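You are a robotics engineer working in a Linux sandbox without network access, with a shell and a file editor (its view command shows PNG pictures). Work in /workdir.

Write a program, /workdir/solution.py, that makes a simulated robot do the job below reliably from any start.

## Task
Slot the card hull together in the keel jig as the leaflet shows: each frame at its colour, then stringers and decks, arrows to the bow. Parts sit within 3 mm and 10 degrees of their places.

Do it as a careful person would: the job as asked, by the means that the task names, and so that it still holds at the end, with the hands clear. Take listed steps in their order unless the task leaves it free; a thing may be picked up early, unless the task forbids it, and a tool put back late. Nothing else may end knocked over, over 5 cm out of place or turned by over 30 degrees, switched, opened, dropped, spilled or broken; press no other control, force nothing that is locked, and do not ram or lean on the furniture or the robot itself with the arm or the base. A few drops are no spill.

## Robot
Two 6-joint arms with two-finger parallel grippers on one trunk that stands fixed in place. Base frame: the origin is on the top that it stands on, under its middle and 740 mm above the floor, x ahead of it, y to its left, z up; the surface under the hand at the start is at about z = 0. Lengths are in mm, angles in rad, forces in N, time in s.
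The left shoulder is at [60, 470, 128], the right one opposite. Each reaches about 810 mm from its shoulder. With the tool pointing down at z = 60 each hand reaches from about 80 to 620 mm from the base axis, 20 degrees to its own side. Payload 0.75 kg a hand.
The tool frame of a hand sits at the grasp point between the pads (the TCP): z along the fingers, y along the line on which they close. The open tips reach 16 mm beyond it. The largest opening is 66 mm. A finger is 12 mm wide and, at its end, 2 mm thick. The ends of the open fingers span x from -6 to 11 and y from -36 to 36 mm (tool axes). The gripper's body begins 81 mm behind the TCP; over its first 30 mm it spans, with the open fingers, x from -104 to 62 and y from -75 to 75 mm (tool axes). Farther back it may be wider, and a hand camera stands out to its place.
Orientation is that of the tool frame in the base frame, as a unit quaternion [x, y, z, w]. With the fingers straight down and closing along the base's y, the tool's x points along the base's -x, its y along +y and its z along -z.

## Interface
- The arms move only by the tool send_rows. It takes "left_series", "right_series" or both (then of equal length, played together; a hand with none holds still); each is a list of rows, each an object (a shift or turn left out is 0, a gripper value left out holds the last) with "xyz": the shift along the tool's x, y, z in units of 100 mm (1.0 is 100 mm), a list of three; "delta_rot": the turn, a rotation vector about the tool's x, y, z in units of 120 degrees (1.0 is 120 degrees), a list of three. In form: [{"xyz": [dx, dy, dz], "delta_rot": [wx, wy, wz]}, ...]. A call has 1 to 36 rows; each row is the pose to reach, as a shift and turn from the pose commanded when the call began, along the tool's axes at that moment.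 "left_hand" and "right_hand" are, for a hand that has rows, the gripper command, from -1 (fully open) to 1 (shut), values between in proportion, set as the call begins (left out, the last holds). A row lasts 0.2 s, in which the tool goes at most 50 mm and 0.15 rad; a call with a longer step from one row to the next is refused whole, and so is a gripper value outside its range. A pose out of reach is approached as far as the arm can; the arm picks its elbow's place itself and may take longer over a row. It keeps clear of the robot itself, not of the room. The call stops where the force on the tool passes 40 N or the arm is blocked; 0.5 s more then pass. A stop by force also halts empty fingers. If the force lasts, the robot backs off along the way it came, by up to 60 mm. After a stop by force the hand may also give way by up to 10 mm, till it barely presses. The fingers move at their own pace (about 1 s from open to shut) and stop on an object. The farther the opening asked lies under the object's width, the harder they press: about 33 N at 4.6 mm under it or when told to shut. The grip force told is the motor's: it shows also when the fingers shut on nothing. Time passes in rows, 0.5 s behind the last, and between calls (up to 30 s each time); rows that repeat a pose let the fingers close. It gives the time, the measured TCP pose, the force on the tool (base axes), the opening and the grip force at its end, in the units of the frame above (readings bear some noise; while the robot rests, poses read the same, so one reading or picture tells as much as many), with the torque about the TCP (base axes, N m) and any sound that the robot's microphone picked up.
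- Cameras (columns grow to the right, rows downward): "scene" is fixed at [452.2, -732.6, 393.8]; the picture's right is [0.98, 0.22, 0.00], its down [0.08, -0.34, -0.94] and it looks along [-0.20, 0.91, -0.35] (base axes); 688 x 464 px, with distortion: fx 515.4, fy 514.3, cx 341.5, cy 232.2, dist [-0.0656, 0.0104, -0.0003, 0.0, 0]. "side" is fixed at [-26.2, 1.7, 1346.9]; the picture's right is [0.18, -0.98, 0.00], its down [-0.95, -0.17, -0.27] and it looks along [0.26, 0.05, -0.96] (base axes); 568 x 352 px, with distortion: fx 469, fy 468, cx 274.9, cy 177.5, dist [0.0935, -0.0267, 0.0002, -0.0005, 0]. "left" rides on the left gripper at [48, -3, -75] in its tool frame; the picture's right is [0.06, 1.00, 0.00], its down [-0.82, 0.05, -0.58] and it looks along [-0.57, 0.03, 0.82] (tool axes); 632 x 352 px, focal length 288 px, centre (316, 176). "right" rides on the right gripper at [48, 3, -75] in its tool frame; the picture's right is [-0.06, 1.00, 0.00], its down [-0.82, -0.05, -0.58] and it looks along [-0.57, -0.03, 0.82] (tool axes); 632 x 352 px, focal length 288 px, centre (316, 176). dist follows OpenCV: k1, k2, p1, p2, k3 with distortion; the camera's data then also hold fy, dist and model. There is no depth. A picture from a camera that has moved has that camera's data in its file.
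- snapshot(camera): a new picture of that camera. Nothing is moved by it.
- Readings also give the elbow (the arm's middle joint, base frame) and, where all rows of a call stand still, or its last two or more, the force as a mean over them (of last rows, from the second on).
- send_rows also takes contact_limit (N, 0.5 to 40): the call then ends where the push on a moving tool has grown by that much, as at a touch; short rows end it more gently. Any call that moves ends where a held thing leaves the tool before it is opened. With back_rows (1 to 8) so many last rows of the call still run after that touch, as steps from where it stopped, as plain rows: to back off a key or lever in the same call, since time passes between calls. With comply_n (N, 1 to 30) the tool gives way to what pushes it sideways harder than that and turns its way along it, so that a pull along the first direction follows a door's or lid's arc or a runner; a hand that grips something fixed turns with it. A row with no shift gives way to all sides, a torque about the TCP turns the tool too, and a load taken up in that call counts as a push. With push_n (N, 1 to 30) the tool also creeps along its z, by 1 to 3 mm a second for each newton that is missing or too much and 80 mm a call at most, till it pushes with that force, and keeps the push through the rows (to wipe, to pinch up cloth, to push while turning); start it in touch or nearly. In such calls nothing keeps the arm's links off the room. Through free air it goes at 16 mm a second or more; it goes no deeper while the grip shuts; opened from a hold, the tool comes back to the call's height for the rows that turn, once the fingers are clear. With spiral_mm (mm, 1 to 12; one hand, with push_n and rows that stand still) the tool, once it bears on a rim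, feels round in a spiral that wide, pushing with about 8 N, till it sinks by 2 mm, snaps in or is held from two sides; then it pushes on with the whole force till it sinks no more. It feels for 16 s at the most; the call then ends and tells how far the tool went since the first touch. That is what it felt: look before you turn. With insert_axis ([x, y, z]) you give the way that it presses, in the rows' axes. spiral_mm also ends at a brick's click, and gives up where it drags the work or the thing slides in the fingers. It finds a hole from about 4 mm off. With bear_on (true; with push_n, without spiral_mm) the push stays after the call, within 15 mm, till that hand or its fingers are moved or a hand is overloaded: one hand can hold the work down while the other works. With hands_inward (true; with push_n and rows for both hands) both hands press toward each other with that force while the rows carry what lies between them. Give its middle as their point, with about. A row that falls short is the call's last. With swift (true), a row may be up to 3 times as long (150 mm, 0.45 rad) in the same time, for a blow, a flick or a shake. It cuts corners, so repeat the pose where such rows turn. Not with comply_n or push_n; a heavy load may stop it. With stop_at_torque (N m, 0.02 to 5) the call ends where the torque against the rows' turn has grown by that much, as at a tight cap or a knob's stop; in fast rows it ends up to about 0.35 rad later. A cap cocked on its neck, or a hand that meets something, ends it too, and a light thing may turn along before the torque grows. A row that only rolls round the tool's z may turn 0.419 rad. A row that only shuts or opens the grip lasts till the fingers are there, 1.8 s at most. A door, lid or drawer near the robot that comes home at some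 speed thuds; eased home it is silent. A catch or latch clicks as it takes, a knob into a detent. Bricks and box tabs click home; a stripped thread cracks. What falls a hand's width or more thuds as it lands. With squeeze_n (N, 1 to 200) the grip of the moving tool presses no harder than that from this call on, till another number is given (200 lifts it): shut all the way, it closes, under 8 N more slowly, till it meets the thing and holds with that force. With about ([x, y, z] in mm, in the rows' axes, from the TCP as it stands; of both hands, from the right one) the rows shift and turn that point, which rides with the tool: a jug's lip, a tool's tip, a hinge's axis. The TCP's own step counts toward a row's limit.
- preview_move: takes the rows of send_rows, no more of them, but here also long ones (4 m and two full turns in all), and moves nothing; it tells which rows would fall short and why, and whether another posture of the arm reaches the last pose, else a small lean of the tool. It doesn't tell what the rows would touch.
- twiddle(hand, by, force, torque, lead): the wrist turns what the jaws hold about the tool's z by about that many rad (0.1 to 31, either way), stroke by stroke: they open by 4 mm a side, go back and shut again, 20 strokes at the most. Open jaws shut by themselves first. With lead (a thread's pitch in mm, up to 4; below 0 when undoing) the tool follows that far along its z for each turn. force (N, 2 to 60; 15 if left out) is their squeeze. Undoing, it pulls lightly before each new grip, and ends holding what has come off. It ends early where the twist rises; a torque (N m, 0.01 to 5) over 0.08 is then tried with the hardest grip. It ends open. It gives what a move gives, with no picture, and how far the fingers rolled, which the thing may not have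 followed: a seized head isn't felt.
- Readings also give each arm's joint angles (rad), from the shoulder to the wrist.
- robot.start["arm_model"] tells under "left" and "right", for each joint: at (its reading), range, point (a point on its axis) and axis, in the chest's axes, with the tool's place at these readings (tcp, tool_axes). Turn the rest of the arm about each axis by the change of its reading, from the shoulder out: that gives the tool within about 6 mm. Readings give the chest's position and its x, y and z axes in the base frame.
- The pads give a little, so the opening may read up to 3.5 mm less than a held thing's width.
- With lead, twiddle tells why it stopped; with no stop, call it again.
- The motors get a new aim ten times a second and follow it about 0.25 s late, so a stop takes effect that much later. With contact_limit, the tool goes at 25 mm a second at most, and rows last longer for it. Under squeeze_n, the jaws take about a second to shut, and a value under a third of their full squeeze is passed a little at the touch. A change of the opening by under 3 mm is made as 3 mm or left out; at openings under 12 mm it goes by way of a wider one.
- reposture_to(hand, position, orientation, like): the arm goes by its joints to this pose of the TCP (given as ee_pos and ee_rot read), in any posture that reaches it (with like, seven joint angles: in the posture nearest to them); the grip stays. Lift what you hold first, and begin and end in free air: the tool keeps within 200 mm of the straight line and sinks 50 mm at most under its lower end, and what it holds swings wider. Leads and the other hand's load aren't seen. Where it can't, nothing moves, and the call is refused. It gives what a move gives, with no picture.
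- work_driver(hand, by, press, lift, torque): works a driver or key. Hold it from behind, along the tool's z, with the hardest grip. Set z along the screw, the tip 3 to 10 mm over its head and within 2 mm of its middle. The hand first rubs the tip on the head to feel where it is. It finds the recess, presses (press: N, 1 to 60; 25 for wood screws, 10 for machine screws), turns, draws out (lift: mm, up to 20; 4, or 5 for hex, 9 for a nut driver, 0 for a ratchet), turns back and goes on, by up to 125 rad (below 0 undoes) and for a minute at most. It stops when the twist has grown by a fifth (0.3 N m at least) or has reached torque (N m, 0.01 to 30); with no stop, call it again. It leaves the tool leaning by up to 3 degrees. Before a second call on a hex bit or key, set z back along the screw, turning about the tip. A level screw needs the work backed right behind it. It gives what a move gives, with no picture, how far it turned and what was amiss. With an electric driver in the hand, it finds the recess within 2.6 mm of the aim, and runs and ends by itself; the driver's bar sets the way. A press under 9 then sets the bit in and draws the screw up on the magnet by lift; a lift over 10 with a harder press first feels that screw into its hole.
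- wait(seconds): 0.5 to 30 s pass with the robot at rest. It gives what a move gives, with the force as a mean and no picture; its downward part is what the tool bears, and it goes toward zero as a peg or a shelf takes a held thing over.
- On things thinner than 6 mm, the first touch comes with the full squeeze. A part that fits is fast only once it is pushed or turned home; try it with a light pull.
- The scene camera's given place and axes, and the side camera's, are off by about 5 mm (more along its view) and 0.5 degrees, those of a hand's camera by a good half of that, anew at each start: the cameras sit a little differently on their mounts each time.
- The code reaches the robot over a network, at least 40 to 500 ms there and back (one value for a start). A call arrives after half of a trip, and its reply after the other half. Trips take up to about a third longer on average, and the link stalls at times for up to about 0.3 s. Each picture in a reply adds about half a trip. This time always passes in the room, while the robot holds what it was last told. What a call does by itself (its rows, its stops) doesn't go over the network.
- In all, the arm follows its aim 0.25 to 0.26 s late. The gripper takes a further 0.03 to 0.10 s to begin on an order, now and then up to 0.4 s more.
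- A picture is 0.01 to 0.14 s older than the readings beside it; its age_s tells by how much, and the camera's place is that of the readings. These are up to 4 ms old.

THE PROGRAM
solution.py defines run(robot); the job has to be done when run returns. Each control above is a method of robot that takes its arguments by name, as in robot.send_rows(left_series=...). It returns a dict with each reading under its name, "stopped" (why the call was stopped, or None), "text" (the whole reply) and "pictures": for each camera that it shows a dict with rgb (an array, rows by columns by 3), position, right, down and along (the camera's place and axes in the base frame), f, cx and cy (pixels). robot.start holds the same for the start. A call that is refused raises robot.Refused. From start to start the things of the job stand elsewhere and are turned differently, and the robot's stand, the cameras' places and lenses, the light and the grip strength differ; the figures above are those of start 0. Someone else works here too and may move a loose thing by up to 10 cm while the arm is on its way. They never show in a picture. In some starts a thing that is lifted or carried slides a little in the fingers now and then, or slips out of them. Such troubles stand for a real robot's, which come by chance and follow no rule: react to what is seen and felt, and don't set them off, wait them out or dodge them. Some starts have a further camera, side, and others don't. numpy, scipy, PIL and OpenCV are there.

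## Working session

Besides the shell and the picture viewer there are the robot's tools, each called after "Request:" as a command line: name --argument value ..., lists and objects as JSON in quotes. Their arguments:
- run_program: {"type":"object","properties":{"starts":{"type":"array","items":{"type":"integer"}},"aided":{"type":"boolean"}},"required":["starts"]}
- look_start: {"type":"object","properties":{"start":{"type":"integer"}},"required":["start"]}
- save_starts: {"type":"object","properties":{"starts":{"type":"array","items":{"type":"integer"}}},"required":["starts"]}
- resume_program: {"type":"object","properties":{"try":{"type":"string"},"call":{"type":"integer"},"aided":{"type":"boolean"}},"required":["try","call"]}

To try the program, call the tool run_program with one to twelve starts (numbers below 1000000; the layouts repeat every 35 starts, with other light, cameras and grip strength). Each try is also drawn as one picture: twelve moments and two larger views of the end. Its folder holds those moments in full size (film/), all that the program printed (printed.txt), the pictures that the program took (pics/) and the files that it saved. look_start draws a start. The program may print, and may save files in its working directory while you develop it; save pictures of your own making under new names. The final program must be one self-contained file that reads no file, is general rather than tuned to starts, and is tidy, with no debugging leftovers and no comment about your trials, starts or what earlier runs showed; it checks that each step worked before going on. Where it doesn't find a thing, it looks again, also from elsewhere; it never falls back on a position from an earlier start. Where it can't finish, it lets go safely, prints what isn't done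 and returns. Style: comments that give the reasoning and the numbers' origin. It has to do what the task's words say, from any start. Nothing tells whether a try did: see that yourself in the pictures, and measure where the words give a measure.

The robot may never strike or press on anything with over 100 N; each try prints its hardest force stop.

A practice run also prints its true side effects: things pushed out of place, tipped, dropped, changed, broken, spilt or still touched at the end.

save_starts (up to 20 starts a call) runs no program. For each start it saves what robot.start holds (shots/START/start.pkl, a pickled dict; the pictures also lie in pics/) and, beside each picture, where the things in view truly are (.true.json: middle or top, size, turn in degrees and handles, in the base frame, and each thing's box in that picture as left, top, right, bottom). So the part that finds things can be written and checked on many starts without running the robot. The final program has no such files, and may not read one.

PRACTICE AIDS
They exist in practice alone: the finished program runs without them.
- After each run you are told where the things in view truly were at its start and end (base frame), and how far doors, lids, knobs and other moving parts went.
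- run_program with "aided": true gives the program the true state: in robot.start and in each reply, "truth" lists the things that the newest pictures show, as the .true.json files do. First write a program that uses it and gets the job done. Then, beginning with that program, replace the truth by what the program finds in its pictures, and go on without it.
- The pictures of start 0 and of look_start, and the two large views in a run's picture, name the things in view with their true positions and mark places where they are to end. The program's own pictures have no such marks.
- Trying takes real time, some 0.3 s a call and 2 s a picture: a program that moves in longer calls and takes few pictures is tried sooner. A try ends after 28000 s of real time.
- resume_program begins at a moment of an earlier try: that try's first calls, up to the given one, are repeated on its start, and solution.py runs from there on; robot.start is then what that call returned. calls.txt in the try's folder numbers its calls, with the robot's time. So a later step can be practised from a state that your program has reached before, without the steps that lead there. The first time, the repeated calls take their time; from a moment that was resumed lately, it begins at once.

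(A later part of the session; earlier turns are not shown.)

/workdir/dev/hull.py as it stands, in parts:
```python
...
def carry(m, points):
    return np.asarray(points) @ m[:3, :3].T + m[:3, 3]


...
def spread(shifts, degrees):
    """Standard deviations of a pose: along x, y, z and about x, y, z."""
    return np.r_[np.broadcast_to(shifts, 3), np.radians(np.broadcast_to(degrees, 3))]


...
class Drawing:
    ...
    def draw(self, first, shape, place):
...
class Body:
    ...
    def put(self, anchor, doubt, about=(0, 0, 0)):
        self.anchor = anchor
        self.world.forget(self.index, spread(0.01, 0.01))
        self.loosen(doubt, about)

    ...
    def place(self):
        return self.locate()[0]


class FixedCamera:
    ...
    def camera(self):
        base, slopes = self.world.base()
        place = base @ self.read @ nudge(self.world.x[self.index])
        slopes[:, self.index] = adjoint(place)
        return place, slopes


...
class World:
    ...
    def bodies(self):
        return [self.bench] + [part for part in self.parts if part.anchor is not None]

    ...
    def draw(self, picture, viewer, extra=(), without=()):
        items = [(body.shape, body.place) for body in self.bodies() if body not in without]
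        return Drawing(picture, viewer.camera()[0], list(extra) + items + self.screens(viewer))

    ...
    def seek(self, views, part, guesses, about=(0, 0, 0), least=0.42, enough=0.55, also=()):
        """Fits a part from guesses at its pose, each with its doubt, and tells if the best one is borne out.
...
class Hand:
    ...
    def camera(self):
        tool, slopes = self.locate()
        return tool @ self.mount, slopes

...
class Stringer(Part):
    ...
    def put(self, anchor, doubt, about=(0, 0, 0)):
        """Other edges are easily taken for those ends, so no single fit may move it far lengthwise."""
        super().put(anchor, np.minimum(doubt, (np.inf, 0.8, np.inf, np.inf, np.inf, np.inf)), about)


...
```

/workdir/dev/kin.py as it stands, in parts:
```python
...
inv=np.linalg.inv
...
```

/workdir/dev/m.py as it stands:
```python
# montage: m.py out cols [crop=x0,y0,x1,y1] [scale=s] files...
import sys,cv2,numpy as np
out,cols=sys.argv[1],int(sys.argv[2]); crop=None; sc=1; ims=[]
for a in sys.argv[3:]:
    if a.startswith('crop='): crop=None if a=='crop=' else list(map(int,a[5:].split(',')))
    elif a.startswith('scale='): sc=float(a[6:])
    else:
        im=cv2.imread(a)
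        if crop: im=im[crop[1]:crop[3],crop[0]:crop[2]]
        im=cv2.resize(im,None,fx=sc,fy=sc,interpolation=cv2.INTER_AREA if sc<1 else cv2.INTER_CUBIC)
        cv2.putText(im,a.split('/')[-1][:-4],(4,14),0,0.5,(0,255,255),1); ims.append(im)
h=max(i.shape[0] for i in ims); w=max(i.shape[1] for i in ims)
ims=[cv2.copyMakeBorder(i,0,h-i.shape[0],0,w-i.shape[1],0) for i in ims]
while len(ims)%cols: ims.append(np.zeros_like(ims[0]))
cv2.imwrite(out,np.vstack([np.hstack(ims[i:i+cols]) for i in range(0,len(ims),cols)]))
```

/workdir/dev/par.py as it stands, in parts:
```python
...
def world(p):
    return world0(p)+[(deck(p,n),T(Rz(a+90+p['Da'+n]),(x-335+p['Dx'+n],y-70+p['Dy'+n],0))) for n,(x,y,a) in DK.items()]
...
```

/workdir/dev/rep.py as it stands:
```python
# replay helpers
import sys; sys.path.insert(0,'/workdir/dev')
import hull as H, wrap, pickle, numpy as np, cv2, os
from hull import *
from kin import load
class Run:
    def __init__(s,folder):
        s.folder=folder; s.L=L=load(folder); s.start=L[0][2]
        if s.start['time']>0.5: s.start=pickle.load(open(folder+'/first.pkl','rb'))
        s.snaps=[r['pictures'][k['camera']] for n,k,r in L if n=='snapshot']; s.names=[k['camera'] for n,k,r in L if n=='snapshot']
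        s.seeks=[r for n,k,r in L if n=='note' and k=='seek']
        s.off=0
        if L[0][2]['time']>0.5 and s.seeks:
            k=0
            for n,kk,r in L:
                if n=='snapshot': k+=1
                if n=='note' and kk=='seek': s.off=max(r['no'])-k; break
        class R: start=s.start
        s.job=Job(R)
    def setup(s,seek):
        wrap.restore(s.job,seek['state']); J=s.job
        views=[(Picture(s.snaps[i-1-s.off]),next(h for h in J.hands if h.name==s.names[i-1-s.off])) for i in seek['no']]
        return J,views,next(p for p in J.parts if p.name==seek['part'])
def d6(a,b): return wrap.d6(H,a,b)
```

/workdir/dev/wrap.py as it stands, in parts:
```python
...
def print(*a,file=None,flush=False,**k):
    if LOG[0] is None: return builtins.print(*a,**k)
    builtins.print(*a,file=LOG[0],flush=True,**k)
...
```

```bash
cd /workdir; cat src/d_world.py
```

```text
# ---------------------------------------------------------------- the filter

class Body:
    """A shape whose pose the filter keeps: on the bench or, if it has a holder, in that hand or body."""

    def __init__(self, world, name, shape):
        self.world, self.name, self.shape = world, name, shape
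        self.index = world.reserve(np.ones(6))
        self.anchor = self.holder = None  # no anchor: its place isn't known

    def put(self, anchor, doubt, about=(0, 0, 0)):
        self.anchor = anchor
        self.world.forget(self.index, spread(0.01, 0.01))
        self.loosen(doubt, about)

    def loosen(self, doubt, about=(0, 0, 0)):
        """Allows that it has shifted, or turned about one of its points, since it was last seen."""
        spreading = adjoint(shift(*about)) * doubt
        self.world.covariance[np.ix_(self.index, self.index)] += spreading @ spreading.T

    def stress(self, points):
        """How much each of its edge points counts in a fit."""
        return 1.0

    def own(self):
        return self.anchor @ nudge(self.world.x[self.index])

    def locate(self):
        """Its pose on the bench, and the twist that each of the filter's states gives that."""
        frame, slopes = self.holder.locate() if self.holder else (np.eye(4), self.world.blank())
        place = frame @ self.own()
        slopes[:, self.index] = adjoint(place)
        return place, slopes

    @property
    def place(self):
        return self.locate()[0]


class FixedCamera:
    def __init__(self, world, picture):
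        self.world, self.read = world, picture.read
        self.index = world.reserve(spread((5, 5, 10), 0.5))  # as far off as the task says

    def camera(self):
        base, slopes = self.world.base()
        place = base @ self.read @ nudge(self.world.x[self.index])
        slopes[:, self.index] = adjoint(place)
        return place, slopes


def climb(score, covariance, random, counts, keep=25):
    """The best twist under a Gaussian prior, by drawing ever closer round the best draws.

    score(twists, stage) rates many twists at once; it should judge more sharply at later stages.
    """
    values, axes = np.linalg.eigh(covariance)
    scale = axes * np.sqrt(np.maximum(values, 0))
    best, scatter = np.zeros((1, 6)), 1.3 * np.eye(6)
    for stage, count in enumerate(counts):
        draws = best[random.integers(len(best), size=count)] + random.normal(size=(count, 6)) @ scatter
        draws[:len(best)] = best
        marks = score(draws @ scale.T, stage) - 0.003 * np.sum(draws**2, 1)
        best = draws[np.argsort(-marks)[:keep]]
        scatter = 0.5 * np.linalg.cholesky(np.cov(best.T) + 1e-5 * np.eye(6)).T
    return scale @ best[0]


def least_steps(slopes, covariance):
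    """The least unlikely steps of the state that bring about each of six twists."""
    gain = covariance @ slopes.T
    return gain @ inv(slopes @ gain + 1e-10 * np.eye(6))


class World:
    """What is known of the bench, the arms and the parts: one state x with its covariance."""

    def __init__(self):
        self.x, self.covariance = np.zeros(0), np.zeros((0, 0))
        self.random = np.random.default_rng(0)
        self.hands, self.parts = [], []
        # The search for the bench starts in the middle of what both arms reach, and is wide.
        self.stand, self.index = shift(350, 50), self.reserve(spread((60, 80, 1), (0.15, 0.15, 4)))
        self.bench = Body(self, 'bench', bench_shape())
        self.bench.put(np.eye(4), np.zeros(6))
        self.edges = []  # what the last fit found of each body in each picture

    def reserve(self, doubt):
        first, count = len(self.x), len(doubt)
        self.x, self.covariance = np.pad(self.x, (0, count)), np.pad(self.covariance, (0, count))
        index = np.arange(first, first + count)
        self.forget(index, doubt)
        return index

    def forget(self, index, doubt, kept=0.0):
        """Lets states fade to zero, where they have the given doubt; kept is the share that stays."""
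        self.x[index] *= kept
        self.covariance[index] *= kept
        self.covariance[:, index] *= kept
        self.unsettle(index, doubt * np.sqrt(1 - kept**2))

    def unsettle(self, index, doubt):
        self.covariance[index, index] += doubt**2

    def blank(self):
        return np.zeros((6, len(self.x)))

    def base(self):
        """The robot's base in the bench frame, and its slopes."""
        slopes = self.blank()
        slopes[:, self.index] = -np.eye(6)
        return inv(self.stand @ nudge(self.x[self.index])), slopes

    def bodies(self):
        return [self.bench] + [part for part in self.parts if part.anchor is not None]

    def screens(self, viewer):
        return [item for hand in self.hands for item in hand.screens(hand is not viewer)]

    def draw(self, picture, viewer, extra=(), without=()):
        items = [(body.shape, body.place) for body in self.bodies() if body not in without]
        return Drawing(picture, viewer.camera()[0], list(extra) + items + self.screens(viewer))

    def shows(self, picture, viewer, body):
        """Whether enough of a body is in view to seek it."""
        return len(self.draw(picture, viewer).edges(self.bodies().index(body))[0]) >= 30

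    def relative(self, body, camera):
        """A body's pose in a camera's axes, and the slopes of that."""
        (place, slopes), back = body.locate(), inv(camera[0])
        return back @ place, adjoint(back) @ (slopes - camera[1])

    def lock(self, picture, viewer):
        """Brings the model roughly onto a picture that it is far from, by the hues of whole faces."""
        camera = viewer.camera()
        drawing = Drawing(picture, camera[0], [(body.shape, body.place) for body in self.bodies()])
        faces, points = drawing.surface(4)
        # The table's far reaches are left out: the model knows nothing of what stands there.
        near = (np.abs(carry(camera[0], points)[:, :2] + (25, 0)) < (215, 400)).all(1)
        chosen = self.random.permutation(np.flatnonzero(near))[:700]
        if len(chosen) < 100:
            return
        balance = np.float32((0.3, 1, 1))  # brightness counts least, as shadows aren't drawn
        points, wanted = points[chosen].astype(np.float32), drawing.hues[faces[chosen]] * balance
        free = (Drawing(picture, camera[0], self.screens(viewer)).face < 0).astype(np.float32)[..., None]
        free[[0, -1]] = free[:, [0, -1]] = 0
        blurs = (7, 5, 3.5, 2.5, 2, 1.5, 1.5)
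        layers = {b: cv2.GaussianBlur(np.dstack([picture.hues * balance * free, free]), (0, 0), b) for b in set(blurs)}

        def likeness(twists, stage):
            v, w = (part[:, None].astype(np.float32) for part in (twists[:, :3], twists[:, 3:]))
            step = v + np.cross(w, points)
            seen = sample(layers[blurs[stage]], picture.pixels(points + step + np.cross(w, step) / 2))
            weight = seen[..., 3:]
            seen, total = seen[..., :3] / np.maximum(weight, 0.05), weight.sum(1, keepdims=True) + 1
            a, b = (c - np.sum(weight * c, 1, keepdims=True) / total for c in (seen, wanted))
            ab, aa, bb = (np.sum(weight * c, (1, 2)) for c in (a * b, a * a, b * b))
            return ab / np.sqrt(aa * bb + 1e-6) * np.minimum(1, total.ravel() / 250)

        slopes = self.relative(self.bench, camera)[1]
        twist = climb(likeness, slopes @ self.covariance @ slopes.T, self.random, (1500, 600, 400, 400, 300, 300, 300))
        self.x += least_steps(slopes, self.covariance) @ twist

    def measure(self, views, bodies, covariance, widest):
        """Seeks steps of colour across the model's edges, each body's as far as it is in doubt."""
        found = []
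        for picture, viewer in views:
            drawing, camera = self.draw(picture, viewer), viewer.camera()
            for index, body in enumerate(self.bodies()):
                if body not in bodies or not len(body.shape.edges) or not len((edges := drawing.edges(index))[0]):
                    continue
                points, pixels, normals, expected, fellows = edges
                place, slopes = self.relative(body, camera)
                rows = picture.slopes(carry(place, points), normals)
                doubt = np.sqrt(np.sum(rows @ (slopes @ covariance @ slopes.T) * rows, 1))
                reach = int(np.clip(3 * np.percentile(doubt, 80) + 3, 3, widest))
                offsets, weights = picture.steps(pixels, normals, expected, reach)
                # Points on one edge share its error in the model, so many count little more than a few.
                worth = body.stress(points) / (1 + fellows / 10)
                found.append(dict(picture=picture, viewer=viewer, body=body, points=points, pixels=pixels,
                                  normals=normals, offsets=offsets, weights=weights, worth=worth,
                                  rows=rows, slopes=slopes, doubt=doubt))
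        return found

    def search(self, found, covariance):
        """Moves the first body, and all that goes with it, to where most edges meet a step."""
        if sum(len(f['rows']) for f in found) < 8:
            return
        lead = found[0]['slopes']
        steps = least_steps(lead, covariance)
        rows = np.vstack([f['rows'] @ (f['slopes'] @ steps) for f in found]).astype(np.float32)
        offsets, weights, worth, doubt = (np.concatenate([f[key] for f in found]).astype(np.float32)
                                          for key in ('offsets', 'weights', 'worth', 'doubt'))
        some = self.random.choice(len(rows), min(len(rows), 250), replace=False, p=worth / worth.sum())
        rows, offsets, weights = rows[some], offsets[some].T, weights[some].T
        widths = np.geomspace(np.clip(0.5 * np.median(doubt), 1, 3), 0.8, 5).tolist()

        def met(twists, stage):
            moved = twists.astype(np.float32) @ rows.T
            return np.max([w / (1 + ((o - moved) / widths[stage]) ** 2) for o, w in zip(offsets, weights)], 0).mean(1)

        self.x += steps @ climb(met, lead @ covariance @ lead.T, self.random, (1200, 500, 300, 300, 300))

    def refine(self, found, prior, widths):
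        """Gauss-Newton steps on the edges and the prior. Gives the covariance that results."""
        known = information = inv(self.covariance)
        for width in widths:
            information, pull = known.copy(), known @ (prior - self.x)
            for f in found:
                place, slopes = self.relative(f['body'], f['viewer'].camera())
                points = carry(place, f['points'])
                gone = np.sum((f['picture'].pixels(points) - f['pixels']) * f['normals'], 1)
                miss, firm = match(f['offsets'] - gone[:, None], f['weights'], width)
                f['support'] = np.average(firm, weights=f['worth'])
                rows = f['picture'].slopes(points, f['normals'])
                weighted = rows.T * firm * f['worth'] / width**2
                information += slopes.T @ (weighted @ rows) @ slopes
                pull += slopes.T @ (weighted @ miss)
            self.x += solve(information, pull)
        return inv(information)

    def fit(self, views, doubtful, far):
        """Moves the state onto some pictures. Gives the covariance that goes with it, and the edges."""
        prior, covariance, fixed = self.x.copy(), self.covariance, []
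        steady = [body for body in self.bodies() if body not in doubtful and body.holder is None]
        for picture, viewer in views:
            if far:
                self.lock(picture, viewer)
                slopes = self.relative(self.bench, viewer.camera())[1]
                covariance = inv(inv(covariance) + slopes.T @ np.diag(spread(6, 1) ** -2) @ slopes)
            found = self.measure([(picture, viewer)], steady, covariance, 14)
            self.search(found, covariance)
            fixed += self.measure([(picture, viewer)], steady, covariance, 5) if far else found
            covariance = self.refine(fixed, prior, (1.5, 1.5, 1, 1))
        # The doubtful bodies are sought one by one, once the rest is in place, in all pictures at once.
        for body in doubtful:
            riders = [rider for rider in self.bodies() if rider.holder is body and rider not in doubtful]
            self.search(self.measure(views, [body] + riders, covariance, 24), covariance)
        found = self.measure(views, self.bodies(), covariance, 4)
        return self.refine(found, prior, (1.5, 1.2, 1, 0.8, 0.8, 0.8)), found

    def supports(self, body, fewest=12):
        """The share of a body's edge points that the last fit bore out, in each picture that shows it.

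        Under 22 points in all tell nothing: so few find some edges anywhere.
        """
        found = [f for f in self.edges if f['body'] is body and len(f['rows']) >= fewest]
        return [f['support'] for f in found] if sum(len(f['rows']) for f in found) >= 22 else []

    def see(self, views, doubtful=(), far=False):
        """Takes pictures in, each with its viewer, and tells if they fitted.

        A true fit bears out 55 to 80 % of the edges and a false one under half, so a poor fit is tried
        again from farther off and the best is kept. A glimpse of the bench is too little to judge by.
        """
        prior, fits = self.x, []
        for attempt in range(4):
            self.x = prior.copy()
            covariance, self.edges = self.fit(views, doubtful, far or attempt > 1)
            support = min(self.supports(self.bench, 80), default=0.0 if attempt else 1.0)
            fits.append((support, self.x, covariance, self.edges))
            if support > 0.55:
                break
        support, self.x, covariance, self.edges = max(fits, key=lambda fit: fit[0])
        if support < 0.35:
            self.x = prior
            return False
        self.covariance = (covariance + covariance.T) / 2
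        return True

    def seek(self, views, part, guesses, about=(0, 0, 0), least=0.42, enough=0.55, also=()):
        """Fits a part from guesses at its pose, each with its doubt, and tells if the best one is borne out.

        Wrong fits reach a support of about 0.35. The first fit that has enough of it is taken. The likelier
        guesses come first, so a later one has to do better by more than the scatter of a fit, 0.03.
        """
        x, covariance = self.x, self.covariance
        best = 0.0, part.anchor, x, covariance
        for guess, doubt in guesses:
            self.x, self.covariance = x.copy(), covariance.copy()
            part.put(guess, doubt, about)
            supports = self.see(views, [*also, part]) and self.supports(part) or [0.0]
            if min(supports) > least and np.mean(supports) > best[0] + 0.03:
                best = np.mean(supports), guess, self.x, self.covariance
            if min(supports) > enough:
                break
        merit, part.anchor, self.x, self.covariance = best
        return merit > 0
```

```bash
cd /workdir; cat runs/028_start1412/pics/661_left.json; ls runs/028_start1412/pics | grep -E "scene|side"; python3 - <<'X'
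import cv2,numpy as np,glob,os
rows=[]
for d in sorted(glob.glob('runs/0[12]*_start*')):
    out=[]
    for cam in ('left','right','scene'):
        fs=sorted(glob.glob(d+f'/pics/*_{cam}.png'))
        if not fs: out.append(-1); continue
        fs=fs[-70::4] if cam!='scene' else fs[:1]
        v=[(lambda im:((im[...,1]>=252)&(im[...,0]>=225)).mean())(cv2.imread(f)) for f in fs]
        out.append(max(v))
    rows.append((max(out[:2]),d,out))
rows.sort(reverse=True)
for r in rows[:22]: print(r[1],np.round(r[2],2))
print(len(rows))
X
python3 dev/m.py /tmp/a.png 2 runs/028_start1412/pics/000_*.png
```

```text
{"position": [225.4, 347.4, 341.1], "right": [0.7673, -0.6408, 0.0243], "down": [-0.5805, -0.678, 0.4508], "along": [-0.2724, -0.36, -0.8922], "f": 287.5, "cx": 316.0, "cy": 176.0, "age_s": 0.089}000_scene.json
000_scene.png
000_side.json
000_side.png
runs/018_start0 [0.24 0.05 0.  ]
runs/013_start0 [0.2  0.03 0.  ]
runs/027_start53 [0.2  0.03 0.  ]
runs/028_start1412 [0.2  0.   0.01]
runs/013_start32 [0.19 0.19 0.  ]
runs/026_start57 [0.18 0.   0.  ]
runs/026_start40 [0.18 0.   0.  ]
runs/013_start30 [0.17 0.02 0.  ]
runs/027_start38 [0.17 0.01 0.  ]
runs/018_start30 [0.17 0.01 0.  ]
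runs/027_start75 [0.16 0.02 0.  ]
runs/013_start7 [0.15 0.02 0.  ]
runs/027_start46 [0.15 0.08 0.  ]
runs/014_start9 [0.14 0.05 0.  ]
runs/016_start34 [0.14 0.02 0.  ]
runs/014_start35 [0.14 0.01 0.02]
runs/028_start1419 [0.13 0.   0.  ]
runs/016_start28 [0.13 0.01 0.  ]
runs/019_start1010 [0.12 0.02 0.  ]
runs/028_start1415 [0.12 0.02 0.  ]
runs/018_start25 [0.12 0.04 0.  ]
runs/027_start137 [0.12 0.08 0.  ]
98
```

View /tmp/a.png

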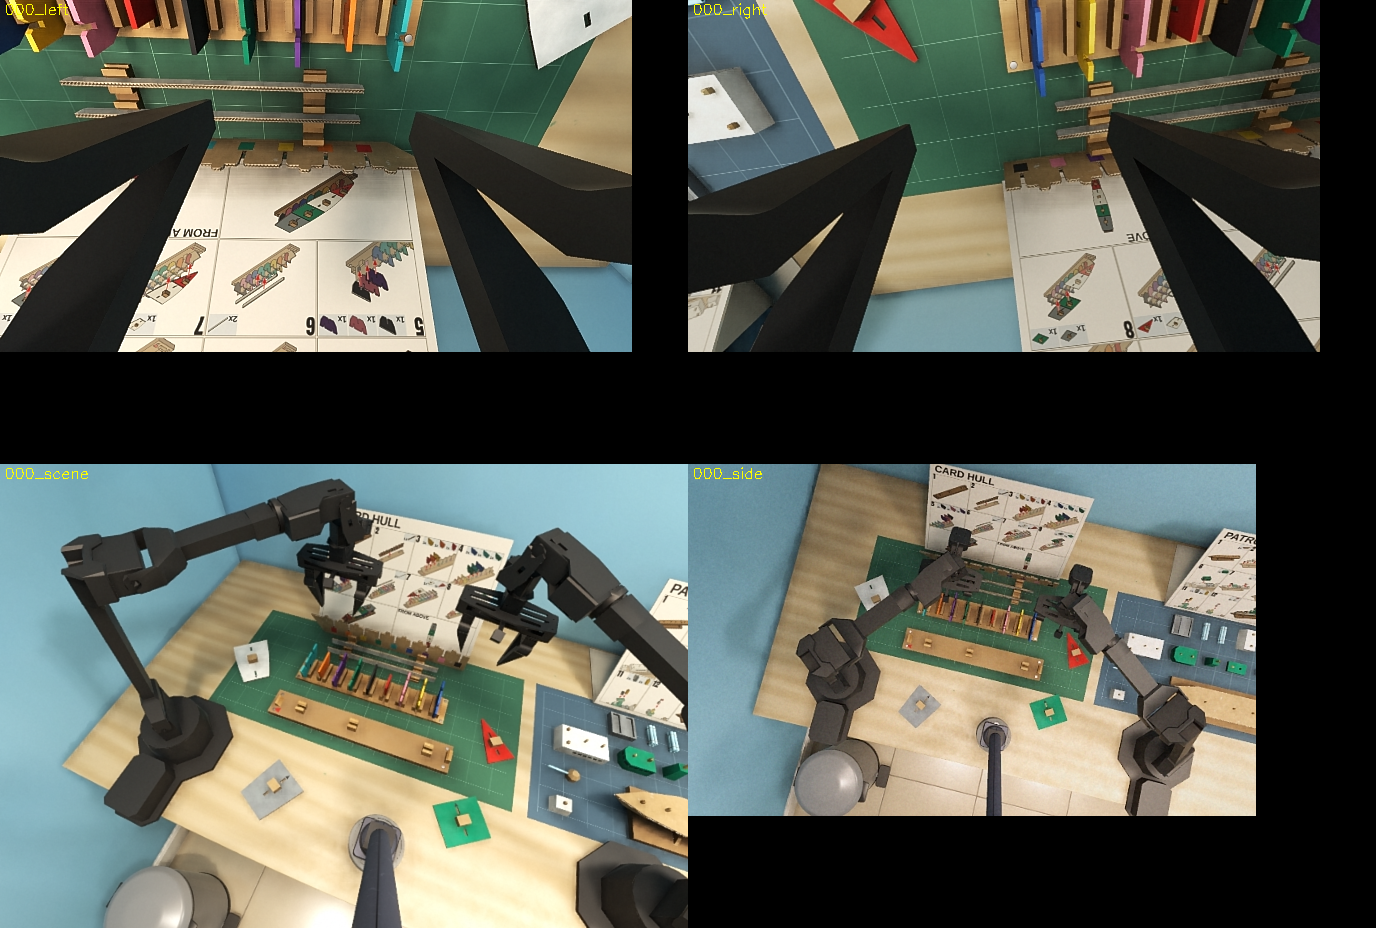

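```bash
cd /workdir; ./mkdev.sh; cat dev/kin.py | sed -n 1,60p; cat src/i_parts.py | sed -n 120,190p; sed -n 30,125p src/b_models.py | grep -n -A22 "def deck_shape"; grep -n -A25 "def deck_shape" src/b_models.py
```

```text
import numpy as np, pickle
from scipy.spatial.transform import Rotation as Rot
DOWN = np.array([[-1.,0,0],[0,1,0],[0,0,-1]])
def Rz(d): return Rot.from_euler('z', d, degrees=True).as_matrix()
def Ry(d): return Rot.from_euler('y', d, degrees=True).as_matrix()
def Rx(d): return Rot.from_euler('x', d, degrees=True).as_matrix()
def rv(w): return Rot.from_rotvec(w).as_matrix()
def lg(R): return Rot.from_matrix(R).as_rotvec()
def T(R=np.eye(3), p=(0,0,0)):
    M=np.eye(4); M[:3,:3]=R; M[:3,3]=p; return M
inv=np.linalg.inv
J6=[0,1,3,4,5,6]
class Kin:
    def __init__(s, start, name):
        m=start['arm_model'][name]
        s.q0=np.array(m['at'])[J6]; s.rng=np.array(m['range'])[J6]
        c=np.array([0,0,128.])
        s.pt=np.array(m['point'])[J6]+c; s.ax=np.array(m['axis'])[J6]; s.ax/=np.linalg.norm(s.ax,axis=1)[:,None]
        s.T0=T(Rot.from_matrix(np.array(m['tool_axes']).T).as_matrix(), np.array(m['tcp'])+c)
    def fk(s,q,jac=False):
        M=np.eye(4); A=[];P=[]
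        for i in range(6):
            A.append(M[:3,:3]@s.ax[i]); P.append(M[:3,:3]@s.pt[i]+M[:3,3])
            R=rv(s.ax[i]*(q[i]-s.q0[i])); M=M@T(R,s.pt[i]-R@s.pt[i])
        M=M@s.T0
        if not jac: return M
        A=np.array(A);P=np.array(P)
        return M, np.vstack([np.cross(A,M[:3,3]-P).T, A.T])
    def ik(s,G,q):
        q=np.array(q,float)
        for _ in range(60):
            M,J=s.fk(q,True); e=np.r_[G[:3,3]-M[:3,3], lg(G[:3,:3]@M[:3,:3].T)]
            if np.abs(e[:3]).max()<1e-3 and np.abs(e[3:]).max()<1e-5:
                return q if np.all(q>s.rng[:,0]) and np.all(q<s.rng[:,1]) else None
            d=np.linalg.solve(J,e); q+=d*min(1,0.3/np.abs(d).max())
        return None
def read_T(r,name): return T(Rot.from_quat(r[name+'_ee_rot']).as_matrix(), r[name+'_ee_pos'])
def read_q(r,name): return np.array(r[name+'_joint angles'])[J6]

class Log:
    """Robot wrapper that records every call."""
    def __init__(s, robot):
        s._r=robot; s.start=robot.start; s.Refused=robot.Refused; s.f=open('log.pkl','wb'); s.put('start',{},robot.start)
    def put(s,n,k,r): pickle.dump((n,k,r),s.f); s.f.flush()
    def note(s,n,v): s.put('note',n,v)
    def __getattr__(s,n):
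        def f(**k):
            try: r=getattr(s._r,n)(**k)
            except s._r.Refused as e:
                s.put(n,k,{'refused':str(e)}); raise
            s.put(n,k,r); return r
        return f
def load(d):
    out=[]
    with open(d+'/log.pkl','rb') as f:
        while True:
            try: out.append(pickle.load(f))
            except EOFError: return out

class Arm:
        taken = [part.place[:2, 3] for part in self.world.parts if part.anchor is not None]
        return [slot for slot in RACK_SLOTS if norm(taken - slot[:2, 3], axis=1).min() > 30]


class Stringer(Part):
    """A stringer is taken between two frames, and clear of the cheeks of its rests."""
    # Lengthwise only the end frames stop it, 2.5 off its seat, and they turn away if it pushes them.
    # So it has to be set by eye, and is started afresh rather than rocked.
    leeway = (3, 2)
    sways = (0, 0, 0, 1.5, 0, 0, 2)
    facings = (30, -30)
    slides = (4, -4, 8, -8, 12, -12, 16, -16)
    # It can stand anywhere along its rests, and in the gaps between their cheeks, 12 from its fellow.
    strays = sorted(itertools.product((0, 15, -15), range(-96, 97, 4)), key=norm)
    gape = 11

    def __init__(self, world, name, x):
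        super().__init__(world, name + ' stringer', stringer_shape(), shift(x, -44, 36), 16, [12],
                         [(0, -140, 0), (0, 140, 0)], {0: 4},
                         grips([(0, y, 8) for y in (-42, 0, 42)], (90, -90), range(0, 31, 10), 0))

    def stress(self, points):
        """Only its short ends tell where it is lengthwise, so they count as much as the long edges."""
        return np.where((np.abs(points[:, 1]) > 139.5) & (points[:, 2] < 15.5), 5.0, 1.0)

    def put(self, anchor, doubt, about=(0, 0, 0)):
        """Other edges are easily taken for those ends, so no single fit may move it far lengthwise."""
        super().put(anchor, np.minimum(doubt, (np.inf, 0.8, np.inf, np.inf, np.inf, np.inf)), about)


class Deck(Part):
    """A deck is taken by its knob, across the keel: then the camera sees one of its slots."""
    # That squeezes it in its own plane, where it bears some 20 N but buckles under the full 33.
    squeeze = 14
    # The tabs have no lead across the keel, and a deck that rubs on them drags the hull along in the
    # jig's play. So a fresh start does more than rocking, and that has to be wide.
    sways = (0, 0, 0, 5, 0, 0, 6)

    def __init__(self, world, name):
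        _, _, slots, y = DECKS[name]
        knob, leans = [(0, np.mean(slots), 8.5)], range(-30, 31, 10)
        super().__init__(world, name + ' deck', deck_shape(name), shift(0, y, 52), 8, [8], [(0, s, 0) for s in slots],
                         {0: 24, 1: 18}, grips(knob, (90, -90), leans, 0))
        # Close to an arm's foot the gripper may only have room lengthwise, or over the knob's corners.
        self.spare_grips = [(grasp, merit - (0.7 if facing % 90 else 0.5)) for facing in range(0, 360, 15)
                            if facing % 180 != 90 for grasp, merit in grips(knob, [facing], leans, 0)]

    def standing(self, slack):
        """It lies flat, unless it has fallen."""
        tilt = 0.5 if self.rest is not None else slack
        return spread((slack, slack, tilt), (tilt, tilt, slack / 3))

    def slips(self):
        """A light touch at its rim swings it round the line between the pads."""
        swings = [shift(*TIP) @ turn(y=by) @ shift(*-TIP) for by in (12, -12, 24, -24, 36, -36)]
        return super().slips() + [(swing @ self.own(), self.sliding(4)) for swing in swings]

    def way_out(self, tool):
        """It can lie under the hull's side, or at an arm's foot; 15 more leaves it room to turn there."""
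        wire = carry(self.place, self.shape.wire)
        for by in sorted(itertools.product(range(-60, 61, 4), range(-60, 61, 4), [0]), key=norm):
            if headroom(shift(*by) @ tool) > 7 and not (over_hull(wire + by, 5) & (wire[:, 2] < 30)).any():
                if all(off_foot(hand, wire + by) > 15 for hand in self.world.hands):
                    return shift(*by)
        return np.eye(4)

    def shelves(self):
        """The tops of the emptied rack's cheeks, 22 high, straight ahead of the robot."""
        ahead = carry(self.world.base()[0], (350, 0, 0))[1]
        return [shift(0, y, 22) @ turn(z=yaw) for y in (ahead, ahead + 40, ahead - 40) if abs(y) < 130
                for yaw in (0, 180, 90, -90)]
165:def deck_shape(name):
166-    paint, side, slots, _ = DECKS[name]
167-    shape = Shape().prism(mirrored(side), 2, 0, 4, paint, 'flute')
168-    for y in slots:
169-        shape.mark(rectangle((-2.3, 2.3), (y - 6.3, y + 6.3)), 2, 4, 'none')
170-    if name != 'bow':  # the bow deck's own point is its arrow
171-        shape.mark([(-3.7, slots[0] + 8.3), (3.7, slots[0] + 8.3), (0, slots[0] + 16)], 2, 4, 'ink')
172-    knob = np.mean(slots)
173-    return shape.box((-12, 12), (knob - 9, knob + 9), (4, 19), 'block').done()
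174-
175-
176-# The middle of the fingertips in the tool frame, and three straight edges of a finger that its own
177-# camera sees in outline (y counts from the pad). Both are measured from the hand cameras' pictures.
178-TIP = np.array([3.3, 0.0, 15.8])
179-FINGER_EDGES = (((17.4, 21.5, -29), (9.2, 4.5, 11)), ((6, 0, 15.84), (0, 0, 15.84)),
180-                ((-2.2, 0.2, 14), (-19, 4.9, -33)))
181-
182-
183-def finger_shape(side):
184-    """A finger, grown by 1 mm so that no edge is sought right at its rim."""
185-    wedge = [(x, y, 17) for x in (-2.5, 9.2) for y in (-0.8, 3.2)]
186-    knee = [(21.2, 5, -43), (21.2, 28.5, -43), (-24.5, 5, -44), (-24.5, 28.5, -44)]
187-    root = [(x, y, z) for x, z in ((24, -43), (32, -52), (32, -66), (-32, -66), (-25, -44)) for y in (5, 42)]
188-    flip = (1, side, 1)
189-    return Shape().screen(np.multiply(wedge + knee, flip)).screen(np.multiply(root, flip)).done()
190-
```

Request:
run_program --starts '[1412]'

```text
start 1412: the program ran to its end; ended at 763 s after 568 calls; force stops 0; side effects: none; picture: runs/029_start1412/film.png
truly, at the start (base frame, mm): keel middle [473.0, 125.0, 36.0], turned -90.0 degrees; red frame middle [335.0, 80.0, 31.0], turned -90.0 degrees; orange frame middle [335.0, 240.0, 31.0], turned -90.0 degrees; yellow frame middle [335.0, 0.0, 31.0], turned -90.0 degrees; green frame middle [335.0, 160.0, 31.0], turned -90.0 degrees; teal frame middle [335.0, 280.0, 31.0], turned -90.0 degrees; blue frame middle [335.0, -40.0, 31.0], turned -90.0 degrees; purple frame middle [335.0, 200.0, 31.0], turned -90.0 degrees; pink frame middle [335.0, 40.0, 31.0], turned -90.0 degrees; black frame middle [335.0, 120.0, 31.0], turned -90.0 degrees; stringer middle [409.0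, 120.0, 14.0], turned -90.0 degrees; stringer middle [441.0, 120.0, 14.0], turned -90.0 degrees; bow deck middle [303.0, -178.0, 10.0], turned -148.0 degrees; fore deck middle [311.0, 434.0, 10.0], turned 38.0 degrees; middle deck middle [102.0, -146.0, 10.0], turned -148.0 degrees; stern deck middle [25.0, 232.0, 10.0], turned 151.0 degrees
truly, at the end (base frame, mm): keel middle [217.0, 125.0, 44.0], turned -90.0 degrees; red frame middle [217.0, 270.0, 41.0], turned -90.0 degrees; orange frame middle [217.0, 228.0, 41.0], turned -90.0 degrees; yellow frame middle [217.0, 186.0, 41.0], turned -90.0 degrees; green frame middle [217.0, 144.0, 41.0], turned -90.0 degrees; teal frame middle [217.0, 102.0, 41.0], turned -91.0 degrees; blue frame middle [217.0, 60.0, 41.0], turned -91.0 degrees; purple frame middle [217.0, 18.0, 41.0], turned -91.0 degrees; pink frame middle [217.0, -24.0, 41.0], turned -90.0 degrees; black frame middle [217.0, -66.0, 41.0], turned -90.0 degrees; stringer middle [239.0, 81.0, 58.0], turned -90.0 degrees; stringer middle [196.0, 82.0, 58.0], turned -90.0 degrees; bow deck middle [217.0, 281.0, 76.0], turned -90.0 degrees; fore deck middle [217.0, 165.0, 76.0], turned -90.0 degrees; middle deck middle [217.0, 60.0, 76.0], turned -90.0 degrees; stern deck middle [217.0, -34.0, 76.0], turned -90.0 degrees
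A step failed: the stern deck is nowhere to be seen.
The hull is built.
real 1035 cpu 74 sim 763.3
```

```bash
cd /workdir; cp dev/hull.py solution.py; grep -n -E "LOCATE|INSPECT|spot stern|TROUBLE|FAILED|see .*stern|FIT_IN .*deck" runs/029_start1412/log.txt | cut -c1-170 | tail -n 90; ls runs/029_start1412/ck; ls -d runs/0[12]*/log.pkl | wc -l; nproc; ls -d runs/*/log.pkl | cut -c6-8 | sort | uniq -c | tr '\n' ' '
```

```text
784:      spot stern deck 0.18 [-337.5 -122.8    0. ] 34
785:      see 211r 0.67/657 0.1s (0.0 0.0) | stern 0.25/105 by [-2.7  2.8  0.  -0.  -0.   1.3] at [-341.3 -122.     0. ] 35.8
786:      see 211r 0.68/657 0.1s (0.1 0.0) | stern 0.28/109 by [ 1.5  1.7 -0.   0.   0.   3.6] at [-349.1 -108.5   -0. ] -141.9
787:      see 211r 0.68/657 0.1s (0.0 0.0) | stern 0.26/95 by [-0.1  5.3 -0.  -0.  -0.   2.5] at [-339.2 -111.9   -0. ] 127.0
788:      see 211r 0.67/658 0.1s (0.0 0.0) | stern 0.25/109 by [-9.5  1.2  0.  -0.  -0.  -0.8] at [-355.9 -111.7    0. ] -56.3
789:      see 211r 0.67/658 0.1s (0.1 0.0) | stern 0.24/104 by [ 2.5 -2.3 -0.  -0.   0.  -1. ] at [-340.9 -122.4   -0. ] -146.5
790:      SEEK FAILED stern deck
793:      spot stern deck 0.34 [  28.7 -495.8    0. ] -3
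794:      see 212r 0.85/40 0.0s (0.4 0.1) | stern 0.18/62 by [ 4.6 -4.3 -0.  -0.  -0.   0.1] at [  33.1 -500.3   -0. ] -2.6
795:      see 212r 0.85/40 0.0s (0.7 0.1) | stern 0.18/58 by [-5.7 -8.9  0.1 -0.   0.   0.9] at [  35.8 -467.2    0.1] 178.2
796:      see 212r 0.85/40 0.0s (0.7 0.1) | stern 0.15/72 by [-4.8 -5.9 -0.   0.   0.   1.8] at [  44.9 -491.3   -0. ] 89.1
797:      see 212r 0.85/40 0.0s (0.4 0.0) | stern 0.10/76 by [ 5.5  4.6 -0.  -0.   0.  -3.1] at [  23.5 -491.    -0. ] -95.8
798:      see 212r 0.85/40 0.0s (0.3 0.1) | stern 0.11/64 by [-2.3  4.9 -0.  -0.   0.  -0.1] at [  30.8 -500.8   -0. ] 177.2
799:      SEEK FAILED stern deck
802:      spot stern deck 0.09 [ 111.7 -371.6    0. ] -178
803:      SEEK FAILED stern deck
806:      spot stern deck 0.03 [-163.9  229.1    0. ] -117
807:      SEEK FAILED stern deck
810:      spot stern deck 0.10 [-229.3  132.2    0. ] 76
811:      SEEK FAILED stern deck
814:      spot stern deck 0.20 [-218.3 -250.     0. ] 177
815:      see 216l 0.74/404 0.1s (0.1 0.0) | stern 0.15/75 by [ 2.4  0.3 -0.  -0.   0.  -2.3] at [-220.7 -250.1   -0. ] 175.0
816:      see 216l 0.74/404 0.1s (0.1 0.0) | stern 0.14/72 by [-1.6 -1.1  0.   0.   0.   6.8] at [-220.9 -271.     0. ] 4.2
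817:      see 216l 0.74/404 0.1s (0.1 0.0) | stern 0.08/78 by [-0.5 -2.4 -0.   0.   0.   2.3] at [-231.1 -258.9   -0. ] -90.4
818:      see 216l 0.74/395 0.1s (0.1 0.0) | stern 0.07/69 by [-0.8 -8.1  0.   0.   0.   1.9] at [-200.7 -261.6    0. ] 89.2
819:      see 216l 0.74/406 0.1s (0.1 0.0) | stern 0.13/79 by [-2.6  0.9 -0.  -0.  -0.   7.1] at [-220.8 -248.9   -0. ] 4.4
820:      SEEK FAILED stern deck
823:      spot stern deck 0.12 [-26.4 398.5   0. ] 176
824:      SEEK FAILED stern deck
827:      spot stern deck -0.00 [  98.6 -189.5    0. ] 86
828:      SEEK FAILED stern deck
831:      spot stern deck 0.20 [  25.6 -479.2    0. ] -173
832:      see 219r 0.76/129 0.0s (0.1 0.0) | stern 0.06/114 by [ 0.6 -5.4 -0.  -0.  -0.  -0.8] at [  24.3 -473.9   -0. ] -173.5
833:      see 219r 0.76/129 0.0s (0.1 0.0) | stern 0.08/116 by [ 1.  -7.4 -0.   0.  -0.   1.8] at [  30.1 -506.3   -0. ] 9.1
834:      see 219r 0.76/129 0.0s (0.1 0.0) | stern 0.08/113 by [ 0.8  2.8 -0.   0.  -0.   1.8] at [  19.9 -490.8   -0. ] -80.9
835:      see 219r 0.76/129 0.1s (0.3 0.0) | stern 0.11/103 by [-4.9 -8.3 -0.   0.  -0.  -5.7] at [  45.6 -491.6   -0. ] 91.7
836:      see 219r 0.76/129 0.1s (0.1 0.0) | stern 0.07/114 by [ 0.4  3.7  0.   0.  -0.  -1.3] at [  25.5 -475.5    0. ] 6.0
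837:      SEEK FAILED stern deck
840:      spot stern deck 0.09 [-178.1 -364.4    0. ] -177
841:      SEEK FAILED stern deck
844:      spot stern deck 0.15 [-324.  -114.1    0. ] 38
845:      see 221r 0.73/633 0.1s (0.0 0.0) | stern 0.23/136 by [-1.   3.1  0.  -0.   0.  -5.3] at [-326.7 -112.3    0. ] 33.2
846:      see 221r 0.73/633 0.1s (0.1 0.0) | stern 0.21/135 by [-5.5 -5.1  0.1 -0.  -0.  -0.6] at [-335.3  -91.     0.1] -142.2
847:      see 221r 0.73/633 0.1s (0.0 0.0) | stern 0.20/119 by [ 6.7  2.6  0.  -0.   0.  -1.1] at [-328.6  -96.4    0. ] 127.4
848:      see 221r 0.73/633 0.1s (0.0 0.0) | stern 0.26/108 by [-4.3  4.2 -0.   0.  -0.  -0.3] at [-337.4 -106.5   -0. ] -51.9
849:      see 221r 0.73/633 0.1s (0.0 0.0) | stern 0.22/121 by [-6.1 -3.2 -0.  -0.  -0.  -3.8] at [-321.2 -107.7   -0. ] -145.3
850:      SEEK FAILED stern deck
853:      spot stern deck 0.33 [  30.8 -469.1    0. ] -170
854:      see 222r 0.86/27 0.0s (0.6 0.0) | stern 0.18/92 by [-4.2 -1.3 -0.  -0.  -0.  -4.5] at [  34.7 -467.1   -0. ] -174.8
855:      see 222r 0.86/27 0.0s (0.5 0.1) | stern 0.12/92 by [-0.4  7.1  0.  -0.   0.  -6.7] at [  32.6 -481.9    0. ] 2.9
856:      see 222r 0.86/27 0.0s (0.6 0.1) | stern 0.16/90 by [11.1  0.9 -0.  -0.   0.  -4.3] at [  25.4 -491.5   -0. ] -84.7
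857:      see 222r 0.86/27 0.0s (0.3 0.0) | stern 0.21/83 by [ 3.8 -3.3  0.   0.  -0.  -7.6] at [  44.9 -473.1    0. ] 92.0
858:      see 222r 0.86/27 0.0s (0.7 0.1) | stern 0.20/93 by [ 1.4  2.5 -0.  -0.   0.  -8.6] at [  31.8 -466.4   -0. ] 1.0
859:      SEEK FAILED stern deck
862:      spot stern deck 0.15 [ 315.4 -219.5    0. ] 134
863:      see 223r 0.78/135 0.1s (0.2 0.0) | stern 0.10/71 by [-3.4  2.4 -0.  -0.   0.   2.7] at [ 316.  -223.6   -0. ] 136.3
864:      see 223r 0.78/135 0.1s (0.1 0.0) | stern 0.08/69 by [ 3.6 -2.1 -0.   0.  -0.  -0.6] at [ 301.9 -237.4   -0. ] -46.9
865:      see 223r 0.78/135 0.1s (0.1 0.0) | stern 0.11/64 by [ 0.6 -0.1  0.   0.  -0.  -0. ] at [ 300.7 -219.5    0. ] -136.4
866:      see 223r 0.78/135 0.1s (0.2 0.0) | stern 0.07/72 by [-0.3  0.9 -0.   0.   0.   1. ] at [ 314.2 -233.2   -0. ] 44.6
867:      see 223r 0.78/135 0.1s (0.3 0.1) | stern 0.09/64 by [6.5 2.7 0.  0.  0.  0.2] at [ 321.8 -222.4    0. ] -46.1
868:      SEEK FAILED stern deck
869:TROUBLE the stern deck is nowhere to be seen
871:FIT_IN [c523] stern deck
872:LOCATE [c523] stern deck
875:      spot stern deck 0.18 [-230.3  264.5    0. ] -64
876:      see 224l 0.73/651 0.1s (0.0 0.0) | stern 0.14/102 by [-2.  -1.9  0.   0.   0.   2.6] at [-232.9  265.5    0. ] -61.3
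877:      see 224l 0.73/643 0.1s (0.1 0.0) | stern 0.13/107 by [ 1.8 -5.6 -0.   0.  -0.   1.7] at [-208.1  277.4   -0. ] 117.8
878:      see 224l 0.73/653 0.1s (0.1 0.0) | stern 0.11/99 by [-3.4 -3.5  0.  -0.  -0.  -1.6] at [-218.5  255.2    0. ] 24.5
879:      see 224l 0.73/651 0.1s (0.1 0.0) | stern 0.09/101 by [2.3 1.  0.  0.  0.  3.3] at [-227.3  276.     0. ] -150.6
880:      see 224l 0.73/656 0.1s (0.1 0.0) | stern 0.15/91 by [-0.7  2.2 -0.  -0.   0.  -5. ] at [-232.   262.9   -0. ] 111.0
881:      SEEK FAILED stern deck
884:      spot stern deck 0.18 [-309.4  111.8    0. ] -120
885:      see 225l 0.73/634 0.1s (0.1 0.0) | stern 0.78/70 by [-0.1 -0.   0.  -0.  -0.   0.8] at [-309.4  111.9    0. ] -119.6
886:      see 225l 0.72/634 0.1s (0.1 0.0) | stern 0.40/71 by [ 1.8 -0.2  0.   0.   0.   6.7] at [-291.   103.2    0. ] 66.4
887:      see 225l 0.72/634 0.1s (0.0 0.0) | stern 0.45/73 by [ 1.4  2.5 -0.  -0.   0.   5.9] at [-303.3   99.5   -0. ] -24.4
888:      see 225l 0.73/634 0.1s (0.0 0.0) | stern 0.32/72 by [ 1.   0.7  0.  -0.   0.  -3.6] at [-296.9  115.3    0. ] 146.1
889:      see 225l 0.73/632 0.1s (0.2 0.0) | stern 0.31/74 by [-1.  -0.7  0.   0.  -0.   1.9] at [-309.3  110.6    0. ] 61.6
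892:INSPECT [c527] stern deck
895:      spot stern deck 0.14 [-310.   110.6    0. ] -114
896:      see 226l 0.77/95 0.1s (0.1 0.0) | stern 0.78/123 by [ 0.4 -0.4  0.   0.   0.   0.3] at [-309.9  111.8    0. ] -119.3
901:      see 227l  0.1s (0.4 0.1) | stern 0.79/118 by [ 0.1  1.6  0.  -0.  -0.1  0.1] at [-308.6  110.9    0. ] -119.2
904:      see 228l  0.0s (0.3 0.0) | stern 0.80/157 by [-0.1 -0.  -0.   0.  -0.  -0. ] at [-308.6  111.     0. ] -119.3
912:      see 230l  0.1s (0.0 0.0) | stern 0.73/180 by [-0.1 -0.4  0.2 -0.1  0.4  0.2] at [-310.   108.6  112.4] -119.2
916:      see 231r 232l 0.70/495 0.74/281 0.2s (1.0 0.3) (1.1 0.3) | hull [-0.2 -0.  -0.   0.3] | stern 0.75/67 0.78/180 by [-0.   0.1  0.   0.1 -0.  -0.1] off [-1.   0.9
920:      see 233r 234l 0.69/495 0.74/372 0.2s (0.1 0.1) (0.3 0.1) | hull [-0.1 -0.1 -0.   0.4] | stern 0.79/70 0.77/180 by [ 0.   0.   0.   0.  -0.   0.1] off [ 0.8  1. 
923:      see 235r 236l 0.69/478 0.75/389 0.2s (0.2 0.0) (0.3 0.0) | hull [-0.1 -0.4 -0.   1.1] | stern 0.79/68 0.77/178 by [-0.1  0.2  0.2  0.4  0.2  0.1] off [ 1.4  0.2
926:      see 237r 238l 0.70/479 0.74/379 0.2s (0.0 0.0) (0.3 0.0) | hull [-0.1 -0.4 -0.   0.5] | stern 0.78/68 0.77/178 by [-0.   0.  -0.   0.2  0.1 -0. ] off [ 1.7  0.8
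931:      see 239r 240l 0.69/487 0.75/420 0.2s (0.1 0.0) (0.3 0.0) | hull [-0.1 -0.4 -0.   0.4] | stern 0.80/60 0.77/163 by [ 0.   0.1  0.   0.2 -0.2 -0.1] off [-0.4  0.1
937:      see 241r 242l 0.70/488 0.76/348 0.2s (0.1 0.0) (0.1 0.1) | hull [-0.  -0.4  0.   0.3] | stern 0.83/66 0.83/118 by [ 0.3  0.2  0.1  0.3 -0.   0. ] off [-0.   0.3
948:      see 243l 244r 0.72/376 0.68/381 0.3s (0.0 0.0) (0.0 0.0) | hull [-0.2 -0.2 -0.1  0.2] | stern 0.81/160 by [-0.1 -0.2  0.2 -0.1 -0.  -0.1] off [-0.1 -0.1  0.2  0
107.pkl
122.pkl
135.pkl
149.pkl
15.pkl
162.pkl
179.pkl
192.pkl
207.pkl
221.pkl
234.pkl
247.pkl
260.pkl
27.pkl
273.pkl
288.pkl
300.pkl
315.pkl
332.pkl
371.pkl
388.pkl
40.pkl
400.pkl
417.pkl
429.pkl
449.pkl
482.pkl
523.pkl
53.pkl
543.pkl
66.pkl
79.pkl
94.pkl
75
2
     12 013       4 014      12 015      12 016       1 017       6 018       2 020       1 021       1 022       1 023       1 024       1 025       8 026      12 027       1 029 
```

```bash
cd /workdir; cat > dev/t25.py <<'X'
# dataset: pictures in which a loose deck was sought, with its true pose (the next good close fit)
import sys,glob,pickle; sys.path.insert(0,'/workdir/dev')
from rep import *
out=[]
for f in sorted(glob.glob('/workdir/runs/02[679]_*')+glob.glob('/workdir/runs/01[68]_*')):
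    try:
        R=Run(f); seeks=[s for s in R.seeks if 'deck' in s['part']]
        if len(seeks[0]['state']['x'])<len(R.job.world.x): print('skip',f); continue
    except Exception as e: print('skip',f,repr(e)[:80]); continue
    n=0
    for name in ('bow deck','fore deck','middle deck','stern deck'):
        k=[p.name for p in R.job.parts].index(name)
        # the pose at which it was first known when it was about to be picked
        own=[s for s in seeks if s['part']==name]
        known=[s for s in own if s['state']['parts'][k][0]['anchor'] is not None and s['state']['parts'][k][1] is None]
        if not known: continue
        try: J,views,part=R.setup(known[0])
        except Exception as e: print('skip',f,repr(e)[:80]); break
        true=part.place.copy()
        if abs(true[2,3])>3: continue
        seen=set()
        for s in seeks:
            if s is known[0]: break
            if len(s['no'])!=1 or s['no'][0] in seen or s['state']['parts'][k][1] is not None: continue
            seen.add(s['no'][0])
            J,views,_=R.setup(s); part=J.parts[k]; part.holder=None; part.put(true,spread(1,1))
            pic,hand=views[0]; d=J.world.draw(pic,hand); i=J.world.bodies().index(part)
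            vis=(d.owner[d.face]==i).sum()
            c=carry(inv(hand.camera()[0])@true,[(0,0,2)])[0]
            area=ConvexHull(part.shape.faces[1][:,:2]).volume*(pic.focal/c[2])**2*abs((inv(hand.camera()[0])[:3,2]@c)/c[2])
            if c[2]>0 and vis/area>0.55:
                sup=J.world.seek(views,part,[(true,spread(2,2))],least=0.5)
                if sup: out.append(dict(run=f.split('/')[-1],no=s['no'][0],name=name,k=k,true=part.place.copy(),share=vis/area,state=s['state'],data=R.snaps[s['no'][0]-1-R.off],hand=hand.name)); n+=1
    print(f,n,flush=True)
start=R.start
pickle.dump((start,out),open('/tmp/spots.pkl','wb')); print(len(out))
X
timeout 560 python3 dev/t25.py 2>&1 | tail -n 45
```

```text
/workdir/runs/016_start18 11
/workdir/runs/016_start22 17
/workdir/runs/016_start23 17
/workdir/runs/016_start24 11
/workdir/runs/016_start25 12
/workdir/runs/016_start26 11
/workdir/runs/016_start27 0
/workdir/runs/016_start28 32
/workdir/runs/016_start31 11
/workdir/runs/016_start33 14
/workdir/runs/016_start34 14
/workdir/runs/016_start6 10
/workdir/runs/018_start0 13
/workdir/runs/018_start23 14
/workdir/runs/018_start25 12
/workdir/runs/018_start26 11
/workdir/runs/018_start27 13
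/workdir/runs/018_start30 15
/workdir/runs/026_start102 12
/workdir/runs/026_start40 11
/workdir/runs/026_start42 19
/workdir/runs/026_start45 16
/workdir/runs/026_start48 19
/workdir/runs/026_start57 16
/workdir/runs/026_start59 12
/workdir/runs/026_start62 11
/workdir/runs/027_start137 14
/workdir/runs/027_start37 25
/workdir/runs/027_start38 12
/workdir/runs/027_start41 13
/workdir/runs/027_start44 11
/workdir/runs/027_start46 10
/workdir/runs/027_start49 11
/workdir/runs/027_start53 8
/workdir/runs/027_start63 14
/workdir/runs/027_start66 13
/workdir/runs/027_start75 12
/workdir/runs/027_start99 11
/workdir/runs/029_start1412 16
524
```

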